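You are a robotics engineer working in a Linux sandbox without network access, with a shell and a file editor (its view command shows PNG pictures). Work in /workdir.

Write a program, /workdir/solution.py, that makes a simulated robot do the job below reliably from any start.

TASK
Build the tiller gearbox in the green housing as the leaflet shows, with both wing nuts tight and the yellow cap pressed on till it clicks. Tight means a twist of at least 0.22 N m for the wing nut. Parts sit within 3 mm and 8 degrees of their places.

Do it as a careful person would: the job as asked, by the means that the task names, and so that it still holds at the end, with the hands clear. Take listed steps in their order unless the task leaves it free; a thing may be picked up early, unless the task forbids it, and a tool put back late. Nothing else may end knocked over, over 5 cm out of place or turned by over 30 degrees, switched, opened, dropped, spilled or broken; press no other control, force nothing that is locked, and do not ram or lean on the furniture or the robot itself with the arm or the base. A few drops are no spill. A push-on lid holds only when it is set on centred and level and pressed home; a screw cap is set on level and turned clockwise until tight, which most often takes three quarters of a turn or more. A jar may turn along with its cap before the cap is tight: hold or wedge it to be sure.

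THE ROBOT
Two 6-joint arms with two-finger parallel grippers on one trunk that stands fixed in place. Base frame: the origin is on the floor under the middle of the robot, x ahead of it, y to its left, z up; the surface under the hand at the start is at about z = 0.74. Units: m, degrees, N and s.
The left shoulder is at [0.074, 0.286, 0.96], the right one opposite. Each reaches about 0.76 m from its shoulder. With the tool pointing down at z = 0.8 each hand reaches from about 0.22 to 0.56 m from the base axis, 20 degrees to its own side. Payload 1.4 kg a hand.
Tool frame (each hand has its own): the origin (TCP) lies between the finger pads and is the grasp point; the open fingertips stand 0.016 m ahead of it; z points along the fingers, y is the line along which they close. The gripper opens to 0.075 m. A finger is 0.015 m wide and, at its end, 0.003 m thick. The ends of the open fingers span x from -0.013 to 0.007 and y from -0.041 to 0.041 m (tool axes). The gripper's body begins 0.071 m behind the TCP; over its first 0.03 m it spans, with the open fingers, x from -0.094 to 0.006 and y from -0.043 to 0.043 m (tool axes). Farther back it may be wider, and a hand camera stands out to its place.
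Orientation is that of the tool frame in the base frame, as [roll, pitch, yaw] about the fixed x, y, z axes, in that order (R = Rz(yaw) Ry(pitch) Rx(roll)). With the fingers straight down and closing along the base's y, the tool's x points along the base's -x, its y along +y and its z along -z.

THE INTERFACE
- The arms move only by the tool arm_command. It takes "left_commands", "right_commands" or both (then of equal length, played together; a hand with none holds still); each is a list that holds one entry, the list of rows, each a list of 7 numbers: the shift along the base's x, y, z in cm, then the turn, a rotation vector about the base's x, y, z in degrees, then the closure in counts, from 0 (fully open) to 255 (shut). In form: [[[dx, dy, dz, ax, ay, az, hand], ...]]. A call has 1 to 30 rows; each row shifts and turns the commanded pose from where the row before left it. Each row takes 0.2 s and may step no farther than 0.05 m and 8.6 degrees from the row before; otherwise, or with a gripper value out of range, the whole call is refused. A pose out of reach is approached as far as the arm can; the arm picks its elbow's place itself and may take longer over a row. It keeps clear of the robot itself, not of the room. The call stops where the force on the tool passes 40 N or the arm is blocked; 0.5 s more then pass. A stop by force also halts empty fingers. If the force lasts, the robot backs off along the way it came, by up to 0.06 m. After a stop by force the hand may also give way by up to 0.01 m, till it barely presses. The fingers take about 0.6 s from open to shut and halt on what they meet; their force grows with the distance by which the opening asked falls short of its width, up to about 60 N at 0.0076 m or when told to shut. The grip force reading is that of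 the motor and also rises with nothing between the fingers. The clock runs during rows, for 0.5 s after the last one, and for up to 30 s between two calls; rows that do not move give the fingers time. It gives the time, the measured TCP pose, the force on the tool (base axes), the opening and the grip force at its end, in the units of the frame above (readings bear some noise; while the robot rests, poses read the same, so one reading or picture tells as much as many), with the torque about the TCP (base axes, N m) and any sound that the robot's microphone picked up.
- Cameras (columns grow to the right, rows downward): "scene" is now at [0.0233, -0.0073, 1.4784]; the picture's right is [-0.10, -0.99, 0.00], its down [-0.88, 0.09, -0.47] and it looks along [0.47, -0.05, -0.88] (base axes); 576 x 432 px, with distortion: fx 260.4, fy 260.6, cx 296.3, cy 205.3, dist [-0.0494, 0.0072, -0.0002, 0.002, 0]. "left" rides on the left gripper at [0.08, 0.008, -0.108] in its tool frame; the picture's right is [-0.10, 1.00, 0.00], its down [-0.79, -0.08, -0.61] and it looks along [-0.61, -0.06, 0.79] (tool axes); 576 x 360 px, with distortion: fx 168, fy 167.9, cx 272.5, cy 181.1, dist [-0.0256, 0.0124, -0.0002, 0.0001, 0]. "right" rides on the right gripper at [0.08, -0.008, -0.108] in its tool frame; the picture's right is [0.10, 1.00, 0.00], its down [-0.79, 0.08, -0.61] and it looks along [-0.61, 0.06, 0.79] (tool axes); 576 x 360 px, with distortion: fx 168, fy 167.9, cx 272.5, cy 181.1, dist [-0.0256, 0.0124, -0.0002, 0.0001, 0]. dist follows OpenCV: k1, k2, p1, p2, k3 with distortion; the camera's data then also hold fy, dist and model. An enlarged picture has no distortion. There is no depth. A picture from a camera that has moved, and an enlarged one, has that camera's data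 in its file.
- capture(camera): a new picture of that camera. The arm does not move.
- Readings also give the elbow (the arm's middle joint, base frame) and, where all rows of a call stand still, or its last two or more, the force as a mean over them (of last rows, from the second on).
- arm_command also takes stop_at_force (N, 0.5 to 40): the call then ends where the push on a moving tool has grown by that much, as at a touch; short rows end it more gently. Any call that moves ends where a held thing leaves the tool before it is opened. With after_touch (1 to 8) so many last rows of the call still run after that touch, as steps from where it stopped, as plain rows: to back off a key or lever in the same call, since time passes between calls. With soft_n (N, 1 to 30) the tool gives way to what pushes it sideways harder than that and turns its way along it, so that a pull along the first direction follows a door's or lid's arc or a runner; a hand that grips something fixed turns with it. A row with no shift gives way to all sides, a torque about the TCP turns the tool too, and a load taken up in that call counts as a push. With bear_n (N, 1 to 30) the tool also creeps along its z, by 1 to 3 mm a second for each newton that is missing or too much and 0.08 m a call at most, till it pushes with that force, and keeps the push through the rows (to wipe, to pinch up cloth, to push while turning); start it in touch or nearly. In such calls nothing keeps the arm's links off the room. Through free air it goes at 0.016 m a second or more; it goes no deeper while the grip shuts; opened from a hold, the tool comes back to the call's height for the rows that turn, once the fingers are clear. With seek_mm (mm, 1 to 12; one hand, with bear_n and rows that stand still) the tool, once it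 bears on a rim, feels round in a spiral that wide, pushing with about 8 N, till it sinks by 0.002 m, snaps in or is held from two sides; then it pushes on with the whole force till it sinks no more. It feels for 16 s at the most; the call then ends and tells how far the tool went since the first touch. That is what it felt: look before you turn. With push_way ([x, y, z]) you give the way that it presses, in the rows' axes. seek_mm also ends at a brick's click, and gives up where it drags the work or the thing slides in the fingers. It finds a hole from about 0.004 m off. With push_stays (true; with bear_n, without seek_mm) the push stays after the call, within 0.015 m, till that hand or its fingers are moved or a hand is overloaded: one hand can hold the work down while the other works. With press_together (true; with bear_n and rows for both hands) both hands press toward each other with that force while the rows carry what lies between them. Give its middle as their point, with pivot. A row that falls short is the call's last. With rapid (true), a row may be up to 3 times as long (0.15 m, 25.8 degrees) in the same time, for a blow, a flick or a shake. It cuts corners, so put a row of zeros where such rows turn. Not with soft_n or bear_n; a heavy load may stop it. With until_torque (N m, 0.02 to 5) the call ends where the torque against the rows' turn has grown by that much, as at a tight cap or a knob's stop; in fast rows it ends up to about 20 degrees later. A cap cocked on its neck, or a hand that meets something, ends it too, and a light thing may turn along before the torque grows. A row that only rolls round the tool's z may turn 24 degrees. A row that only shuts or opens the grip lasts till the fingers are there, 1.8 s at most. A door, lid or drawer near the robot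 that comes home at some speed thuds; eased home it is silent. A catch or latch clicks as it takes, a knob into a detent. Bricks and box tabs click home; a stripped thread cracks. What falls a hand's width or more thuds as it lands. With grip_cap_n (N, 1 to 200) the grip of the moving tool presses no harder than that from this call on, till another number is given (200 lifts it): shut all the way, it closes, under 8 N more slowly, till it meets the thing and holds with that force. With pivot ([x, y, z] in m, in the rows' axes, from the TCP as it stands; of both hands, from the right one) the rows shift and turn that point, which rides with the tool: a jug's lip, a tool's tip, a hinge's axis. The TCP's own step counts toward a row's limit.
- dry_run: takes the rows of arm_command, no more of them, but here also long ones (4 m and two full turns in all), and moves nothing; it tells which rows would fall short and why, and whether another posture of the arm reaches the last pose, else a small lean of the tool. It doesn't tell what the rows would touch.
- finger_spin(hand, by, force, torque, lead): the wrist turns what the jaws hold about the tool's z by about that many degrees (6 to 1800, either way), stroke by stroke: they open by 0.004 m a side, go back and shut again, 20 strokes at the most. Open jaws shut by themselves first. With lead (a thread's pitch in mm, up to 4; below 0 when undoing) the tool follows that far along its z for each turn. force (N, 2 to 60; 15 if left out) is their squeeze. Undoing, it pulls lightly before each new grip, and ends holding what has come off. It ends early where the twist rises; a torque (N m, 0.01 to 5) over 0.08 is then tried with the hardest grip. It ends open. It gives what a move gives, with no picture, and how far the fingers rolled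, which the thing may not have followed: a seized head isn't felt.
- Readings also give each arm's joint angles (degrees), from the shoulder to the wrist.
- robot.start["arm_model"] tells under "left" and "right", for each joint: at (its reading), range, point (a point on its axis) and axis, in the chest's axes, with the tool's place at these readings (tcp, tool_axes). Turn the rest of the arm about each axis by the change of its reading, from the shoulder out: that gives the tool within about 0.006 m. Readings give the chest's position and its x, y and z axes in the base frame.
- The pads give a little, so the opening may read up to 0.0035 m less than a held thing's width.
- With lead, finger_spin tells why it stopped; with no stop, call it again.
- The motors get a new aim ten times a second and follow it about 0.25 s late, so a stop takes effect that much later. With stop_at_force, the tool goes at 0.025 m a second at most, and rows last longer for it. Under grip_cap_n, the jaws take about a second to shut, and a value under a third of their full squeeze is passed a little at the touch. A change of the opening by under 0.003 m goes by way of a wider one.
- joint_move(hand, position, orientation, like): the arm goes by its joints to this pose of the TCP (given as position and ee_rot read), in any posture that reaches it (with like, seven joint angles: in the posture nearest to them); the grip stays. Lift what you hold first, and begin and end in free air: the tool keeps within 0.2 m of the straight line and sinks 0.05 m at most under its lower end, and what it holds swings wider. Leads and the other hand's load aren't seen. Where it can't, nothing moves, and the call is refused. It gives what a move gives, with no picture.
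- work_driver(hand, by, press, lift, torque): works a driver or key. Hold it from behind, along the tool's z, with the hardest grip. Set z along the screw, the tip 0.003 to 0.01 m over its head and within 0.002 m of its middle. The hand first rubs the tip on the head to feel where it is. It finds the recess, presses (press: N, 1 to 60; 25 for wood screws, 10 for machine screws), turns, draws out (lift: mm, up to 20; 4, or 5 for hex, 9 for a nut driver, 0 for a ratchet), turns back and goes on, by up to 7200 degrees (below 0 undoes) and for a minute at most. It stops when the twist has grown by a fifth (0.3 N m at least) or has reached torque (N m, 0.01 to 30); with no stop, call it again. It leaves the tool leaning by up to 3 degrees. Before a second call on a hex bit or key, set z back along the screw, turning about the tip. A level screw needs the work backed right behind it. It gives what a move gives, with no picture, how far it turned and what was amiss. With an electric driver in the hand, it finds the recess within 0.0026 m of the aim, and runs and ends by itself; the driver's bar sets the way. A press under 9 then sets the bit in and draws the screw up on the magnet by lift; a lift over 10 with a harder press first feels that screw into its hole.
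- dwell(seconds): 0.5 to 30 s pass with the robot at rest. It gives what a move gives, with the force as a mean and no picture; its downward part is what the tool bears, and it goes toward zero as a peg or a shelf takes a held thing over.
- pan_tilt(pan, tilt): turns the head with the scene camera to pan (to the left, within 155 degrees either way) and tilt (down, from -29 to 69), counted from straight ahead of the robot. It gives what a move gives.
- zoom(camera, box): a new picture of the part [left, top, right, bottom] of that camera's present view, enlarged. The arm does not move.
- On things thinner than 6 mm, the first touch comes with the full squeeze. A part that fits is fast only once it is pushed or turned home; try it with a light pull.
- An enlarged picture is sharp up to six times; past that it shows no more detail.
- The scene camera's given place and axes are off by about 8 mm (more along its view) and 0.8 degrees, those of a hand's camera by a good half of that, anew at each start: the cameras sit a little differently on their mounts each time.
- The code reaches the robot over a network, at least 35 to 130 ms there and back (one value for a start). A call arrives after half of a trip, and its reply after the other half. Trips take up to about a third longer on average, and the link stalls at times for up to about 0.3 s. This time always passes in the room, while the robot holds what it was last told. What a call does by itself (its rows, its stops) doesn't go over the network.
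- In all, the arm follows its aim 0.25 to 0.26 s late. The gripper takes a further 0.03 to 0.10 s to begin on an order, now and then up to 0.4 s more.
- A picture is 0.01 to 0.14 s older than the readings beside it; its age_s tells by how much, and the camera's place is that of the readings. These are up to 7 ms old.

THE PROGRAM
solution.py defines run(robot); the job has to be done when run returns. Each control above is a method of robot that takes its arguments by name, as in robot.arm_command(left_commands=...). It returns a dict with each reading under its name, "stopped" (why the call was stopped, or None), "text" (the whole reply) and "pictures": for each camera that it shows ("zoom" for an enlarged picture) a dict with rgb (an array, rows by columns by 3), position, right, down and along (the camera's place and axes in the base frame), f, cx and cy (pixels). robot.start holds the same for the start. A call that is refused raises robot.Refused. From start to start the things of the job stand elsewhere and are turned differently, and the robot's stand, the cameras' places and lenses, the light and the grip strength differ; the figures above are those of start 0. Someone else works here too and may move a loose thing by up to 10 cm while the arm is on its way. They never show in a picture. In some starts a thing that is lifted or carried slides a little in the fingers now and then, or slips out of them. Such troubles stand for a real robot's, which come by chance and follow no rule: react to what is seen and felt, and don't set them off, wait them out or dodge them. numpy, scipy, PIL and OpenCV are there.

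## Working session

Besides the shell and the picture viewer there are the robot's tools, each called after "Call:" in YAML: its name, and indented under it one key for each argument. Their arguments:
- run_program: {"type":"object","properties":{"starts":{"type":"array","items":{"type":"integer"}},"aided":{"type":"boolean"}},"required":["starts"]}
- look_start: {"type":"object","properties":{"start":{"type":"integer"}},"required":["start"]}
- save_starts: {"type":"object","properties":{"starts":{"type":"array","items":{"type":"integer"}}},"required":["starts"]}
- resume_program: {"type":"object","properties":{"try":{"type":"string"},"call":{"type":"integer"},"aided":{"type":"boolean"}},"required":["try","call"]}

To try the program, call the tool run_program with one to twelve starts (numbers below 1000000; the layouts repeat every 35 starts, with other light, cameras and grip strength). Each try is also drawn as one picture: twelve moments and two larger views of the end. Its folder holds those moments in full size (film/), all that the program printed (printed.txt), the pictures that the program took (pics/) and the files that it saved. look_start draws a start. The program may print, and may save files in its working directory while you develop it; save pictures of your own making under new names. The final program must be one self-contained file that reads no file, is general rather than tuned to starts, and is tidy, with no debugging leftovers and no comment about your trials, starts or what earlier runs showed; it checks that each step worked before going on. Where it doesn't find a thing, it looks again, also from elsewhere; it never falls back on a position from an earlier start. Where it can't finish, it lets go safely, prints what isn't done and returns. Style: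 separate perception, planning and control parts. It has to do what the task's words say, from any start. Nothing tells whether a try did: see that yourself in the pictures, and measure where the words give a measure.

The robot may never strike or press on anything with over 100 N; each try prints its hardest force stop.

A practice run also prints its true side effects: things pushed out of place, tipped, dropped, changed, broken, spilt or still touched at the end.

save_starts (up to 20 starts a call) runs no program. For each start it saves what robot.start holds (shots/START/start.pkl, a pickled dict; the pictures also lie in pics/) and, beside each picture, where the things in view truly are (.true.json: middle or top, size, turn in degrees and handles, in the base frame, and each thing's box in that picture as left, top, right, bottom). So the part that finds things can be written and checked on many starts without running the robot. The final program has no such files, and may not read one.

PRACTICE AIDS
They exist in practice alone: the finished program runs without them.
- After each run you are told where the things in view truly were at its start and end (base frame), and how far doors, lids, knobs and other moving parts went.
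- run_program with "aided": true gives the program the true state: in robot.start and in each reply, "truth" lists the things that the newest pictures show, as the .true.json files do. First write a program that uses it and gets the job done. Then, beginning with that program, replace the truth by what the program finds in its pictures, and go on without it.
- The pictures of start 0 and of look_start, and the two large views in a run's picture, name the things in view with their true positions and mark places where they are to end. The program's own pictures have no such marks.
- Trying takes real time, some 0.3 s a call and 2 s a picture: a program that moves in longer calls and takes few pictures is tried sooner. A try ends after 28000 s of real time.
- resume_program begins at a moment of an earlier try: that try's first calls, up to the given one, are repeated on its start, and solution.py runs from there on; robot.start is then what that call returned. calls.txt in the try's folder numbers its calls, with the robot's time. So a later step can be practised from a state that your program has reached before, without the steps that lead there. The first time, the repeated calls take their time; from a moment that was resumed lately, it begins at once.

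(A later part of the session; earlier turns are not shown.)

```bash
kill -- -$(cat /tmp/bash_jobs.1000/65c68a5836b5/pid) 2>/dev/null; cd /workdir; ls; ls src dev runs tools; wc -l src/*.py dev/*.py
```

```text
dev
pics
runs
shots
solution.py
src
start0
tools
view
dev:
__pycache__
devlog.py
fit_housing.py
fit_parts.py
fit_parts2.py
modelfit.py
old_b_solids.py
simple.py
survey_data.py
t1.py
t2.py
vis.py

runs:
002_start0
003_start11
003_start15
003_start18
003_start2
003_start4
003_start5
004_start0
005_start0
006_start0
006_start13
006_start7
007_start0
007_start1
007_start10
007_start11
007_start2
007_start3
007_start4
007_start5
007_start6
007_start7
007_start8
007_start9

src:
a_geometry.py
b_solids.py
c_parts.py
c_robot.py
d_vision.py
e_scene.py
f_kinematics.py
h_arm.py

tools:
mont.py
stats.py
  108 src/a_geometry.py
  152 src/b_solids.py
  127 src/c_parts.py
   61 src/c_robot.py
  228 src/d_vision.py
  181 src/e_scene.py
   82 src/f_kinematics.py
  180 src/h_arm.py
   28 dev/devlog.py
   29 dev/fit_housing.py
   42 dev/fit_parts.py
   43 dev/fit_parts2.py
   57 dev/modelfit.py
  121 dev/old_b_solids.py
   24 dev/simple.py
   38 dev/survey_data.py
    6 dev/t1.py
   12 dev/t2.py
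   34 dev/vis.py
 1553 total
```

```bash
cd /workdir; cat src/a_geometry.py src/b_solids.py src/c_parts.py src/c_robot.py
```

```text
"""Assemble the tiller gearbox with a two-armed robot.

The program has five parts: geometry, the shapes of the things, perception, planning and control.
Lengths are in metres and poses are 4 x 4 matrices, unless a name says otherwise.
"""
import itertools

import cv2
import numpy as np
from scipy import ndimage
from scipy.optimize import least_squares
from scipy.spatial import ConvexHull
from scipy.spatial.transform import Rotation

# ======================================================================================
# Geometry
# ======================================================================================

MM = 0.001
TABLE_Z = 0.74
UP = np.array([0.0, 0.0, 1.0])


def unit(v):
    return np.asarray(v, float) / max(np.linalg.norm(v), 1e-12)


def pose(position=(0, 0, 0), rotation=None):
    T = np.eye(4)
    T[:3, 3] = position
    if rotation is not None:
        T[:3, :3] = rotation
    return T


def rot(vector):
    """Rotation matrix of a rotation vector in radians."""
    return cv2.Rodrigues(np.asarray(vector, float))[0]


def turn(axis, degrees):
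    return rot(unit(axis) * np.radians(degrees))


def rotvec(R):
    return Rotation.from_matrix(R).as_rotvec()


def inv(T):
    return pose(-T[:3, :3].T @ T[:3, 3], T[:3, :3].T)


def apply(T, points):
    return np.asarray(points, float) @ T[:3, :3].T + T[:3, 3]


def shifted(T, shift):
    return pose(T[:3, 3] + shift, T[:3, :3])


def turned_about(T, point, R):
    """The pose T after the rotation R about a point."""
    return pose(point + R @ (T[:3, 3] - point), R @ T[:3, :3])


def swing(a, b):
    """The smallest rotation that takes direction a to direction b."""
    a, b = unit(a), unit(b)
    axis = np.cross(a, b)
    if np.linalg.norm(axis) < 1e-9:
        axis = np.cross(a, [1.0, 0, 0] if abs(a[0]) < 0.9 else [0, 1.0, 0])
    return rot(unit(axis) * np.arccos(np.clip(a @ b, -1, 1)))


def angle_between(a, b):
    return np.degrees(np.arccos(np.clip(unit(a) @ unit(b), -1, 1)))


def heading(v):
    return np.degrees(np.arctan2(v[1], v[0]))


def wrap(degrees, period=360.0):
    return (degrees + period / 2) % period - period / 2


def difference(A, B):
    """The shift and the rotation vector that take pose B to pose A."""
    return np.r_[A[:3, 3] - B[:3, 3], rotvec(A[:3, :3] @ B[:3, :3].T)]


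def stepped(T, step):
    return pose(T[:3, 3] + step[:3], rot(step[3:]) @ T[:3, :3])


def gap(A, B):
    """Distance and angle (degrees) between two poses."""
    step = difference(A, B)
    return np.linalg.norm(step[:3]), np.degrees(np.linalg.norm(step[3:]))


def blend(A, B, share):
    return stepped(A, share * difference(B, A))


def tool_rotation(yaw, pitch=0.0, side=0.0):
    """Fingers down with the camera behind the heading yaw; pitch swings the fingertips away from the camera."""
    return turn(UP, yaw) @ turn([0, 1, 0], -pitch) @ turn([1, 0, 0], side) @ np.diag([-1.0, 1.0, -1.0])


# ======================================================================================
# Shapes of the things
# ======================================================================================

class Solid:
    """An upright prism: all points from `bore` to `r` away from a centred rectangle. Given in mm.

    `edges` names the edges that show in pictures: t and b the outer rims at top and bottom, i and j the
    inner ones, s the outline of the side; T and B are rims that show only as part of the outline.
    """

    def __init__(self, r, z0, z1, at=(0, 0), half=(0, 0), bore=0.0, edges="tbis"):
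        self.r, self.z0, self.z1, self.bore = r * MM, z0 * MM, z1 * MM, bore * MM
        self.at, self.half = np.array(at) * MM, np.array(half) * MM
        self.edges = edges if bore else edges.replace("i", "")

    def radial(self, xy):
        d = np.maximum(np.abs(xy - self.at) - self.half, 0)
        return np.hypot(d[..., 0], d[..., 1])

    def distance(self, points):
        """Distance of points from the solid; not above zero inside."""
        radial = self.radial(points[..., :2])
        across = np.maximum(radial - self.r, self.bore - radial) if self.bore else radial - self.r
        along = np.maximum(points[..., 2] - self.z1, self.z0 - points[..., 2])
        return np.where((across > 0) & (along > 0), np.hypot(across, along), np.maximum(across, along))

    def hides(self, points, eye, skin=0.15 * MM):
        """Whether the solid lies between the eye and each point."""
        ray = eye - points
        rise = np.where(np.abs(ray[:, 2]) < 1e-9, 1e-9, ray[:, 2])
        a, b = (self.z0 + skin - points[:, 2]) / rise, (self.z1 - skin - points[:, 2]) / rise
        first, last = np.maximum(np.minimum(a, b), 0), np.minimum(np.maximum(a, b), 1)
        flat = ray[:, :2]
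        nearest = ((self.at - points[:, :2]) * flat).sum(1) / np.maximum((flat * flat).sum(1), 1e-12)
        steps = np.linspace(0, 1, 8 if self.half.any() else 2)
        t = np.c_[first[:, None] + (last - first)[:, None] * steps, np.clip(nearest, first, last)]
        radial = self.radial(points[:, None, :2] + t[..., None] * flat[:, None])
        through = radial.min(1) < self.r - skin
        if self.bore:
            through &= radial.max(1) > self.bore + skin
        return (first < last) & through

    def rim(self, radius, z, step):
        """Points and tangents all round at one radius and height."""
        hx, hy = self.half
        n_arc = 0 if radius < 0.6 * MM else max(3, int(radius * np.pi / 2 / step))
        n_x, n_y = int(2 * hx / step), int(2 * hy / step)
        points, tangents = [], []
        for k, (sx, sy) in enumerate(((1, 1), (-1, 1), (-1, -1), (1, -1))):
            a = (k + (np.arange(n_arc) + 0.5) / max(n_arc, 1)) * np.pi / 2
            points.append(np.c_[sx * hx + radius * np.cos(a), sy * hy + radius * np.sin(a)])
            tangents.append(np.c_[-np.sin(a), np.cos(a)])
            n = n_x if k % 2 == 0 else n_y
            s = (np.arange(n) + 0.5) / max(n, 1) * 2 - 1
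            if k % 2 == 0:
                points.append(np.c_[s * hx, np.full(n, sy * (hy + radius))])
            else:
                points.append(np.c_[np.full(n, sx * (hx + radius)), s * hy])
            tangents.append(np.tile([-sy, 0] if k % 2 == 0 else [0, sx], (n, 1)))
        points, tangents = np.vstack(points) + self.at, np.vstack(tangents)
        return np.c_[points, np.full(len(points), z)], np.c_[tangents, np.zeros(len(points))]

    def outline(self, eye, step):
        """Points on the two lines where the side of a round solid turns away from the eye."""
        to_eye = eye[:2] - self.at
        distance = np.linalg.norm(to_eye)
        if distance < 1.2 * self.r or self.half.any():
            return np.zeros((0, 3))
        a = np.arctan2(to_eye[1], to_eye[0]) + np.array([1, -1]) * np.arccos(self.r / distance)
        n = max(1, int((self.z1 - self.z0) / step))
        z = self.z0 + (np.arange(n) + 0.5) / n * (self.z1 - self.z0)
        xy = self.at + self.r * np.c_[np.cos(a), np.sin(a)]
        return np.c_[np.repeat(xy, n, 0), np.tile(z, 2)]


def plate_edges(outline, frame, thickness, across=()):
    """Edges of a flat plate in mm, each as start, end and the normals of the two faces that meet there.

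    The outline runs anticlockwise in the frame's xy plane; `across` lists corners whose cross edge shows.
    """
    corners = np.c_[outline, np.zeros(len(outline))]
    sides = np.diff(corners, axis=0)
    normals = np.cross(sides, UP) / np.linalg.norm(sides, axis=1, keepdims=True)
    edges = []
    for a, b, normal in zip(corners, corners[1:], normals):
        edges += [(a, b, normal, -UP), (a + UP * thickness, b + UP * thickness, normal, UP)]
    edges += [(corners[k], corners[k] + UP * thickness, normals[k - 1], normals[k]) for k in across]
    return [(apply(frame, a), apply(frame, b), frame[:3, :3] @ m, frame[:3, :3] @ n) for a, b, m, n in edges]


class Shape:
    """A rigid thing made of solids, with the edges that a camera sees of it."""

    def __init__(self, solids, step=1.5, lines=()):
        self.solids, self.step = solids, step * MM
        rows = [np.zeros((0, 13))]
        for s in solids:
            for key in s.edges.replace("s", ""):
                at_top = key in "tTi"
                p, t = s.rim(s.bore if key in "ij" else s.r, s.z1 if at_top else s.z0, self.step)
                face = np.tile(UP if at_top else -UP, (len(p), 1))
                free = np.ones(len(p), bool)
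                for other in solids:
                    if other is not s:
                        free &= other.distance(p - face * 0.3 * MM) > -0.1 * MM
                side = np.cross(t, UP) * (-1 if key in "ij" else 1)
                rows.append(np.c_[p, t, side, face, np.full(len(p), key.isupper())][free])
        for a, b, first, second in lines:
            n = max(1, int(np.linalg.norm(b - a) / step))
            p = (a + (np.arange(n)[:, None] + 0.5) / n * (b - a)) * MM
            rows.append(np.c_[p, np.tile(np.r_[unit(b - a), first, second, 0], (n, 1))])
        rows = np.vstack(rows)
        self.points, self.tangents, self.faces = rows[:, :3], rows[:, 3:6], rows[:, 6:12].reshape(-1, 2, 3)
        self.outline_only = rows[:, 12] > 0
        self.bottom, self.top = min(s.z0 for s in solids), max(s.z1 for s in solids)
        self.middle = np.array([0, 0, (self.bottom + self.top) / 2])
        self.radius = max(np.linalg.norm(np.abs(s.at) + s.half) + s.r for s in solids)
        self.reach = np.hypot(self.radius, (self.top - self.bottom) / 2)
        self.balls = np.array([(*s.at, (s.z0 + s.z1) / 2, np.hypot(np.linalg.norm(s.half) + s.r, (s.z1 - s.z0) / 2))
                               for s in solids])

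    def distance(self, points):
        return np.min([s.distance(points) for s in self.solids], axis=0)

    def hides(self, points, eye, skin=0.15 * MM):
        hidden = np.zeros(len(points), bool)
        if len(points):
            middle = points.mean(0)
            spread, sight = np.linalg.norm(points - middle, axis=1).max(), eye - middle
            offsets = self.balls[:, :3] - middle
            aside = np.linalg.norm(offsets - np.clip(offsets @ sight / (sight @ sight), 0, 1)[:, None] * sight, axis=1)
            for k in np.flatnonzero(aside < spread + self.balls[:, 3]):
                hidden[~hidden] = self.solids[k].hides(points[~hidden], eye, skin)
        return hidden

    def edges(self, eye):
        """Points and tangents of the edges seen from an eye, all in the shape's own frame."""
        facing = (np.einsum("nij,nj->ni", self.faces, eye - self.points) > 0).sum(1)
        shown = (facing == 1) | ((facing == 2) & ~self.outline_only)
        sides = np.vstack([np.zeros((0, 3))] + [s.outline(eye, self.step) for s in self.solids if "s" in s.edges])
        points = np.vstack([self.points[shown], sides])
        tangents = np.vstack([self.tangents[shown], np.tile(UP, (len(sides), 1))])
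        seen = ~self.hides(points, eye)
        return points[seen], tangents[seen]

    def skin(self, step=4 * MM):
        """Points spread over the outer surface."""
        return np.vstack([s.rim(s.r, z, step)[0] for s in self.solids
                          for z in np.linspace(s.z0, s.z1, 2 + int((s.z1 - s.z0) / step))])


# The housing's frame lies on the table under its middle, with x from the input shaft to the output shaft.
PLATE_Z, BOSS_Z, RIM_Z, STUD_Z = 8.0, 28.0, 44.3, 78.1
SHAFT_X = (-50.05, -8.05, 37.95)
STUD_X, DOWEL_Y = 96.0, 55.0
RIM_HALF, RIM_R, RIM_BORE = (47.8, 9.8), 39.1, 30.2
GASKET_THICKNESS = 1.5
BOARD_Z = 9.0


def lugs(z0, z1, stud_bore, dowel_bore, edges):
    solids = []
    for s in (1, -1):
        solids += [Solid(9.8, z0, z1, (s * STUD_X, 0), bore=stud_bore, edges=edges),
                   Solid(9.8, z0, z1, (0, s * DOWEL_Y), bore=dowel_bore, edges=edges),
                   Solid(0.2, z0, z1, (s * 88, 0), (3, 9.6), edges=""),
                   Solid(0.2, z0, z1, (0, s * 47.5), (9.6, 1.8), edges="")]
    return solids


def housing_shape():
    solids = [Solid(RIM_R, 34.4, RIM_Z, half=RIM_HALF, bore=RIM_BORE, edges="tbij"),
              Solid(RIM_R - 3, PLATE_Z, 34.4, half=RIM_HALF, bore=RIM_BORE, edges=""),
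              Solid(0.5, 0, PLATE_Z, half=(121.2, 69.0), edges="t")]
    solids += [Solid(13.3, 13, BOSS_Z, (x, 0), bore=9.45, edges="ti") for x in SHAFT_X]
    for s in (1, -1):
        solids += [Solid(3.95, RIM_Z, STUD_Z - 1.5, (s * STUD_X, 0), edges="s"),
                   Solid(2.9, RIM_Z, STUD_Z, (s * STUD_X, 0), edges="t"),
                   Solid(8.9, PLATE_Z, 34.4, (s * STUD_X, 0), edges=""),
                   Solid(8.9, PLATE_Z, 34.4, (0, s * DOWEL_Y), edges="")]
        solids += [Solid(5.8, PLATE_Z, 11.5, (s * 110.8, y), edges="t") for y in (58.5, -58.5)]
    return Shape(solids + lugs(34.4, RIM_Z, 0, 5.25, "tbi"), 2.5)


def gasket_shape():
    band = Solid(RIM_R, 0, GASKET_THICKNESS, half=RIM_HALF, bore=RIM_BORE, edges="ti")
    return Shape([band] + lugs(0, GASKET_THICKNESS, 4.5, 5.4, "ti"), 2.0)


def cover_shape():
    solids = [Solid(RIM_R, 0, 5.4, half=RIM_HALF, edges="tb"),
              Solid(34.4, 5.4, 23.1, half=(47.4, 9.35), edges="t"),
              Solid(13.8, 23.1, 43, (SHAFT_X[1], 0), bore=6.55)]
    solids += [Solid(11.4, 23.1, 28.2, (x, 0), bore=6.45, edges="tbi") for x in SHAFT_X[::2]]
    for s in (1, -1):
        solids += [Solid(9.35, 0, 23.2, (s * STUD_X, 0), bore=4.5),
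                   Solid(9.8, 0, 5.4, (0, s * DOWEL_Y), bore=5.4, edges="tbi")]
    return Shape(solids, 2.0)


def teeth(count, z0, z1):
    """The edges of a gear's teeth; the first tooth points along x."""
    root, tip = count - 2.8, count + 1.6
    outline = [(turn(UP, 360 * k / count) @ [x, y, 0])[:2] for k in range(count)
               for x, y in ((root, -1.8), (tip, -0.45), (tip, 0.45), (root, 1.8))]
    return plate_edges(outline + outline[:1], pose((0, 0, z0)), z1 - z0, range(1, 4 * count, 4))


def gear_shape(height, wheels, hub=(), toothed=0):
    """A shaft with wheels given as teeth, bottom and top. The teeth of one wheel are drawn, or all wheels plain."""
    solids = [Solid(5.95, 3.5, height - 3.5, edges="sT"), Solid(3.9, 0, height, edges="tb"),
              Solid(5.95, wheels[-1][2], wheels[-1][2] + 1, edges="b")]
    solids += [Solid(count + 0.6, z0, z1, edges="tbs" if toothed is None else "") for count, z0, z1 in wheels]
    return Shape(solids + list(hub), 1.5, () if toothed is None else teeth(*wheels[toothed]))


def nut_shape():
    wing = [(8, 3.2), (12.1, 4.3), (18.6, 12.7), (17.5, 19), (12, 19), (6.8, 10.9)]
    lines = []
    for angle in (0, 180):
        lines += plate_edges(wing, pose(rotation=turn(UP, angle)) @ pose((0, 1.75, 0), turn([1, 0, 0], 90)), 3.5, (3, 4))
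    wings = [Solid(0.1, z0, z1, (s * x, 0), (half, 1.6), edges="") for s in (1, -1)
             for x, half, z0, z1 in ((10, 2.5, 5, 13), (14.8, 2.6, 11.5, 18.9))]
    return Shape([Solid(8, 0, 10.9, bore=4.3)] + wings, 0.8, lines)


def screwed_plate(x, y):
    screws = [Solid(3.7, BOARD_Z, BOARD_Z + 1, (a * (x - 7), b * (y - 7)), edges="t") for a in (1, -1) for b in (1, -1)]
    return [Solid(0.5, 0, BOARD_Z, half=(x - 0.5, y - 0.5), edges="t")] + screws


def board_shape():
    sleeves = [Solid(13, BOARD_Z, 29, (x, 90.5), bore=6.7) for x in (-95, -15, 85)]
    sleeves += [Solid(12, BOARD_Z, 17, (x, -4.8), bore=5.7) for x in (10, 70)]
    return Shape(screwed_plate(124.7, 134.8) + sleeves, 2.5)


def rack_shape():
    rails = [Solid(0.2, BOARD_Z, 17, (x, 0), (4.3, 59.5), edges="t") for x in (-45, 45)]
    return Shape(screwed_plate(80, 64.8) + rails, 2.5)


HOUSING, BOARD, RACK = housing_shape(), board_shape(), rack_shape()
LEAFLET = Shape([Solid(0.5, -4, 0, half=(209.5, 148), edges="t")], 5)
ROBOT = Shape([Solid(1, 105, 130, half=(155, 445))] + [Solid(60, 130, 270, (60, y)) for y in (300, -300)], 50)


class Kind:
    """A kind of part. Its frame has z along its axis and its origin at the end that is down in the gearbox.

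    period: the turn about the axis after which it looks the same, 0 if it is round. tilts: how its axis
    can lean when it rests other than upright. plain: a shape without teeth, to search coarse pictures with.
    """

    def __init__(self, name, count, shape, colour, period=0, tilts=(), plain=None, sure=0.6):
        self.name, self.count, self.shape, self.colour = name, count, shape, colour
        self.period, self.tilts, self.plain, self.sure = period, tilts, plain or shape, sure
        self.skin = shape.skin(3 * MM)


def gear_kind(name, tilts, *measures):
    return Kind(name, 1, gear_shape(*measures), "steel", 360 / measures[1][0][0], tilts, gear_shape(*measures, toothed=None))


DOUBLE_WHEELS = [(30, 20, 30), (14, 30, 44)]
BUSH = Kind("bush", 3, Shape([Solid(12.8, 14.5, 21.5, bore=7.5), Solid(8.85, 1.2, 14.5, bore=6.3, edges="bs"),
                              Solid(8.0, 0, 1.2, bore=6.3, edges="j")], 1.0), "brass", tilts=(180, 76, 25))
PINION = gear_kind("input pinion", (66, 99, 80), 81, [(12, 20, 30.2)])
DOUBLE = gear_kind("double gear", (53, 36, 127, 20, 70), 65, DOUBLE_WHEELS)
OUTPUT = gear_kind("output gear", (60, 45, 122, 25, 75), 89, [(32, 34, 44)], [Solid(10, 20, 34, edges="bs")])
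DOWEL = Kind("dowel", 2, Shape([Solid(5, 2, 22, edges="sTB"), Solid(3.6, 0, 24, edges="tb")], 0.7), "steel", tilts=(90, 60))
GASKET = Kind("gasket", 1, gasket_shape(), "red", 180)
COVER = Kind("cover", 1, cover_shape(), "green", 360)
NUT = Kind("wing nut", 2, nut_shape(), "steel", 180, tilts=(180, 110, 30))
CAP = Kind("cap", 1, Shape([Solid(17, 0, 11, edges="tbs")], 1.0), "yellow", tilts=(22,))
SMALL_KINDS = (CAP, BUSH, OUTPUT, DOUBLE, PINION, NUT, DOWEL)


# The gripper in the tool's frame, in mm. Sections are given as z, the least x, and the finger's thickness.
TIP_Z, FRONT_X, FULL_OPENING = 16.0, 6.5, 75.2
FINGER = np.array([(TIP_Z, -5.0, 3.0), (-9, -28.5, 7.3), (-38, -58, 20.0), (-50, -94, 24.0), (-62, -94, 24.0)])
FINGER_OUTLINE = np.array([[(6.3, 3.62, 11.5), (6.3, 6.98, -8)], [(6.3, 8.24, -13), (6.3, 13.17, -25)],
                           [(3, 0.1, 16), (-4, 0.1, 16)], [(-8, 0.1, 12.58), (-18, 0.1, 1.58)],
                           [(6.45, 0.6, 15.5), (6.72, 2.6, 15.5)]])
HAND_BOXES = (((-94, -43, -95), (6.5, 43, -62)), ((-75, -31, -200), (-13, 31, -95)),
              ((68, -24, -137), (106, 24, -99)), ((-13, -14, -128), (68, 14, -116)))


class Gripper:
    """The fingers at one opening, with the hand behind them."""

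    middle, reach = np.zeros(3), 0.13

    def __init__(self, opening):
        self.inner = opening / MM / 2
        self.corners = [np.vstack([self.section(z, side) for z in ends]) * MM
                        for side in (1, -1) for ends in zip(FINGER[:, 0], FINGER[1:, 0])]
        self.corners.append(np.array(list(itertools.product(*zip(*HAND_BOXES[0])))) * MM)
        self.pieces = [ConvexHull(corners).equations for corners in self.corners]

    def section(self, z, side):
        """The four corners of a finger at one depth: front inner, front outer, back outer, back inner."""
        back, thickness = (np.interp(-z, -FINGER[:, 0], FINGER[:, k]) for k in (1, 2))
        inner, outer = side * self.inner, side * (self.inner + thickness)
        return np.array([(FRONT_X, inner, z), (FRONT_X, outer, z), (back, outer, z), (back, inner, z)])

    def hides(self, points, eye, skin=-0.5 * MM):
        hidden = np.zeros(len(points), bool)
        for planes in self.pieces:
            start, slope = points @ planes[:, :3].T + planes[:, 3] + skin, (eye - points) @ planes[:, :3].T
            t = -start / np.where(np.abs(slope) < 1e-12, 1e-12, slope)
            hidden |= np.where(slope < 0, t, 0).max(1).clip(0) < np.where(slope >= 0, t, 1).min(1)
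        return hidden

    def edges(self, eye):
        """The outline of the open fingers' ends as the hand camera sees it."""
        lines = [(line + [0, self.inner, 0]) * [1, side, 1] for side in (1, -1) for line in FINGER_OUTLINE]
        points = [np.linspace(a, b, 2 + int(np.linalg.norm(b - a) / 0.5)) for a, b in lines]
        return np.vstack(points) * MM, np.vstack([np.tile(unit(p[-1] - p[0]), (len(p), 1)) for p in points])

    def probes(self):
        """Points all over the surface, and the room that each one needs for the gaps between them."""
        rings = []
        for side in (1, -1):
            for z in (TIP_Z, 13, 10, 6, 2, -3, -8, -14, -21, -29, -38, -50, -62):
                rings.append(ring(self.section(z, side), 3.5 + (TIP_Z - z) * 0.12))
        for low, high in HAND_BOXES:
            for z in np.linspace(low[2], high[2], 2 + (high[2] - low[2]) // 30):
                rings.append(ring([(low[0], low[1], z), (high[0], low[1], z), (high[0], high[1], z), (low[0], high[1], z)], 16))
        points = np.vstack(rings)
        return points * MM, np.clip((TIP_Z - points[:, 2]) * 0.07, 0, 7) * MM


def ring(corners, step):
    corners = np.asarray(corners, float)
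    return np.vstack([np.linspace(a, b, 1 + int(np.linalg.norm(b - a) / step), endpoint=False)
                      for a, b in zip(corners, np.roll(corners, -1, 0))])
```

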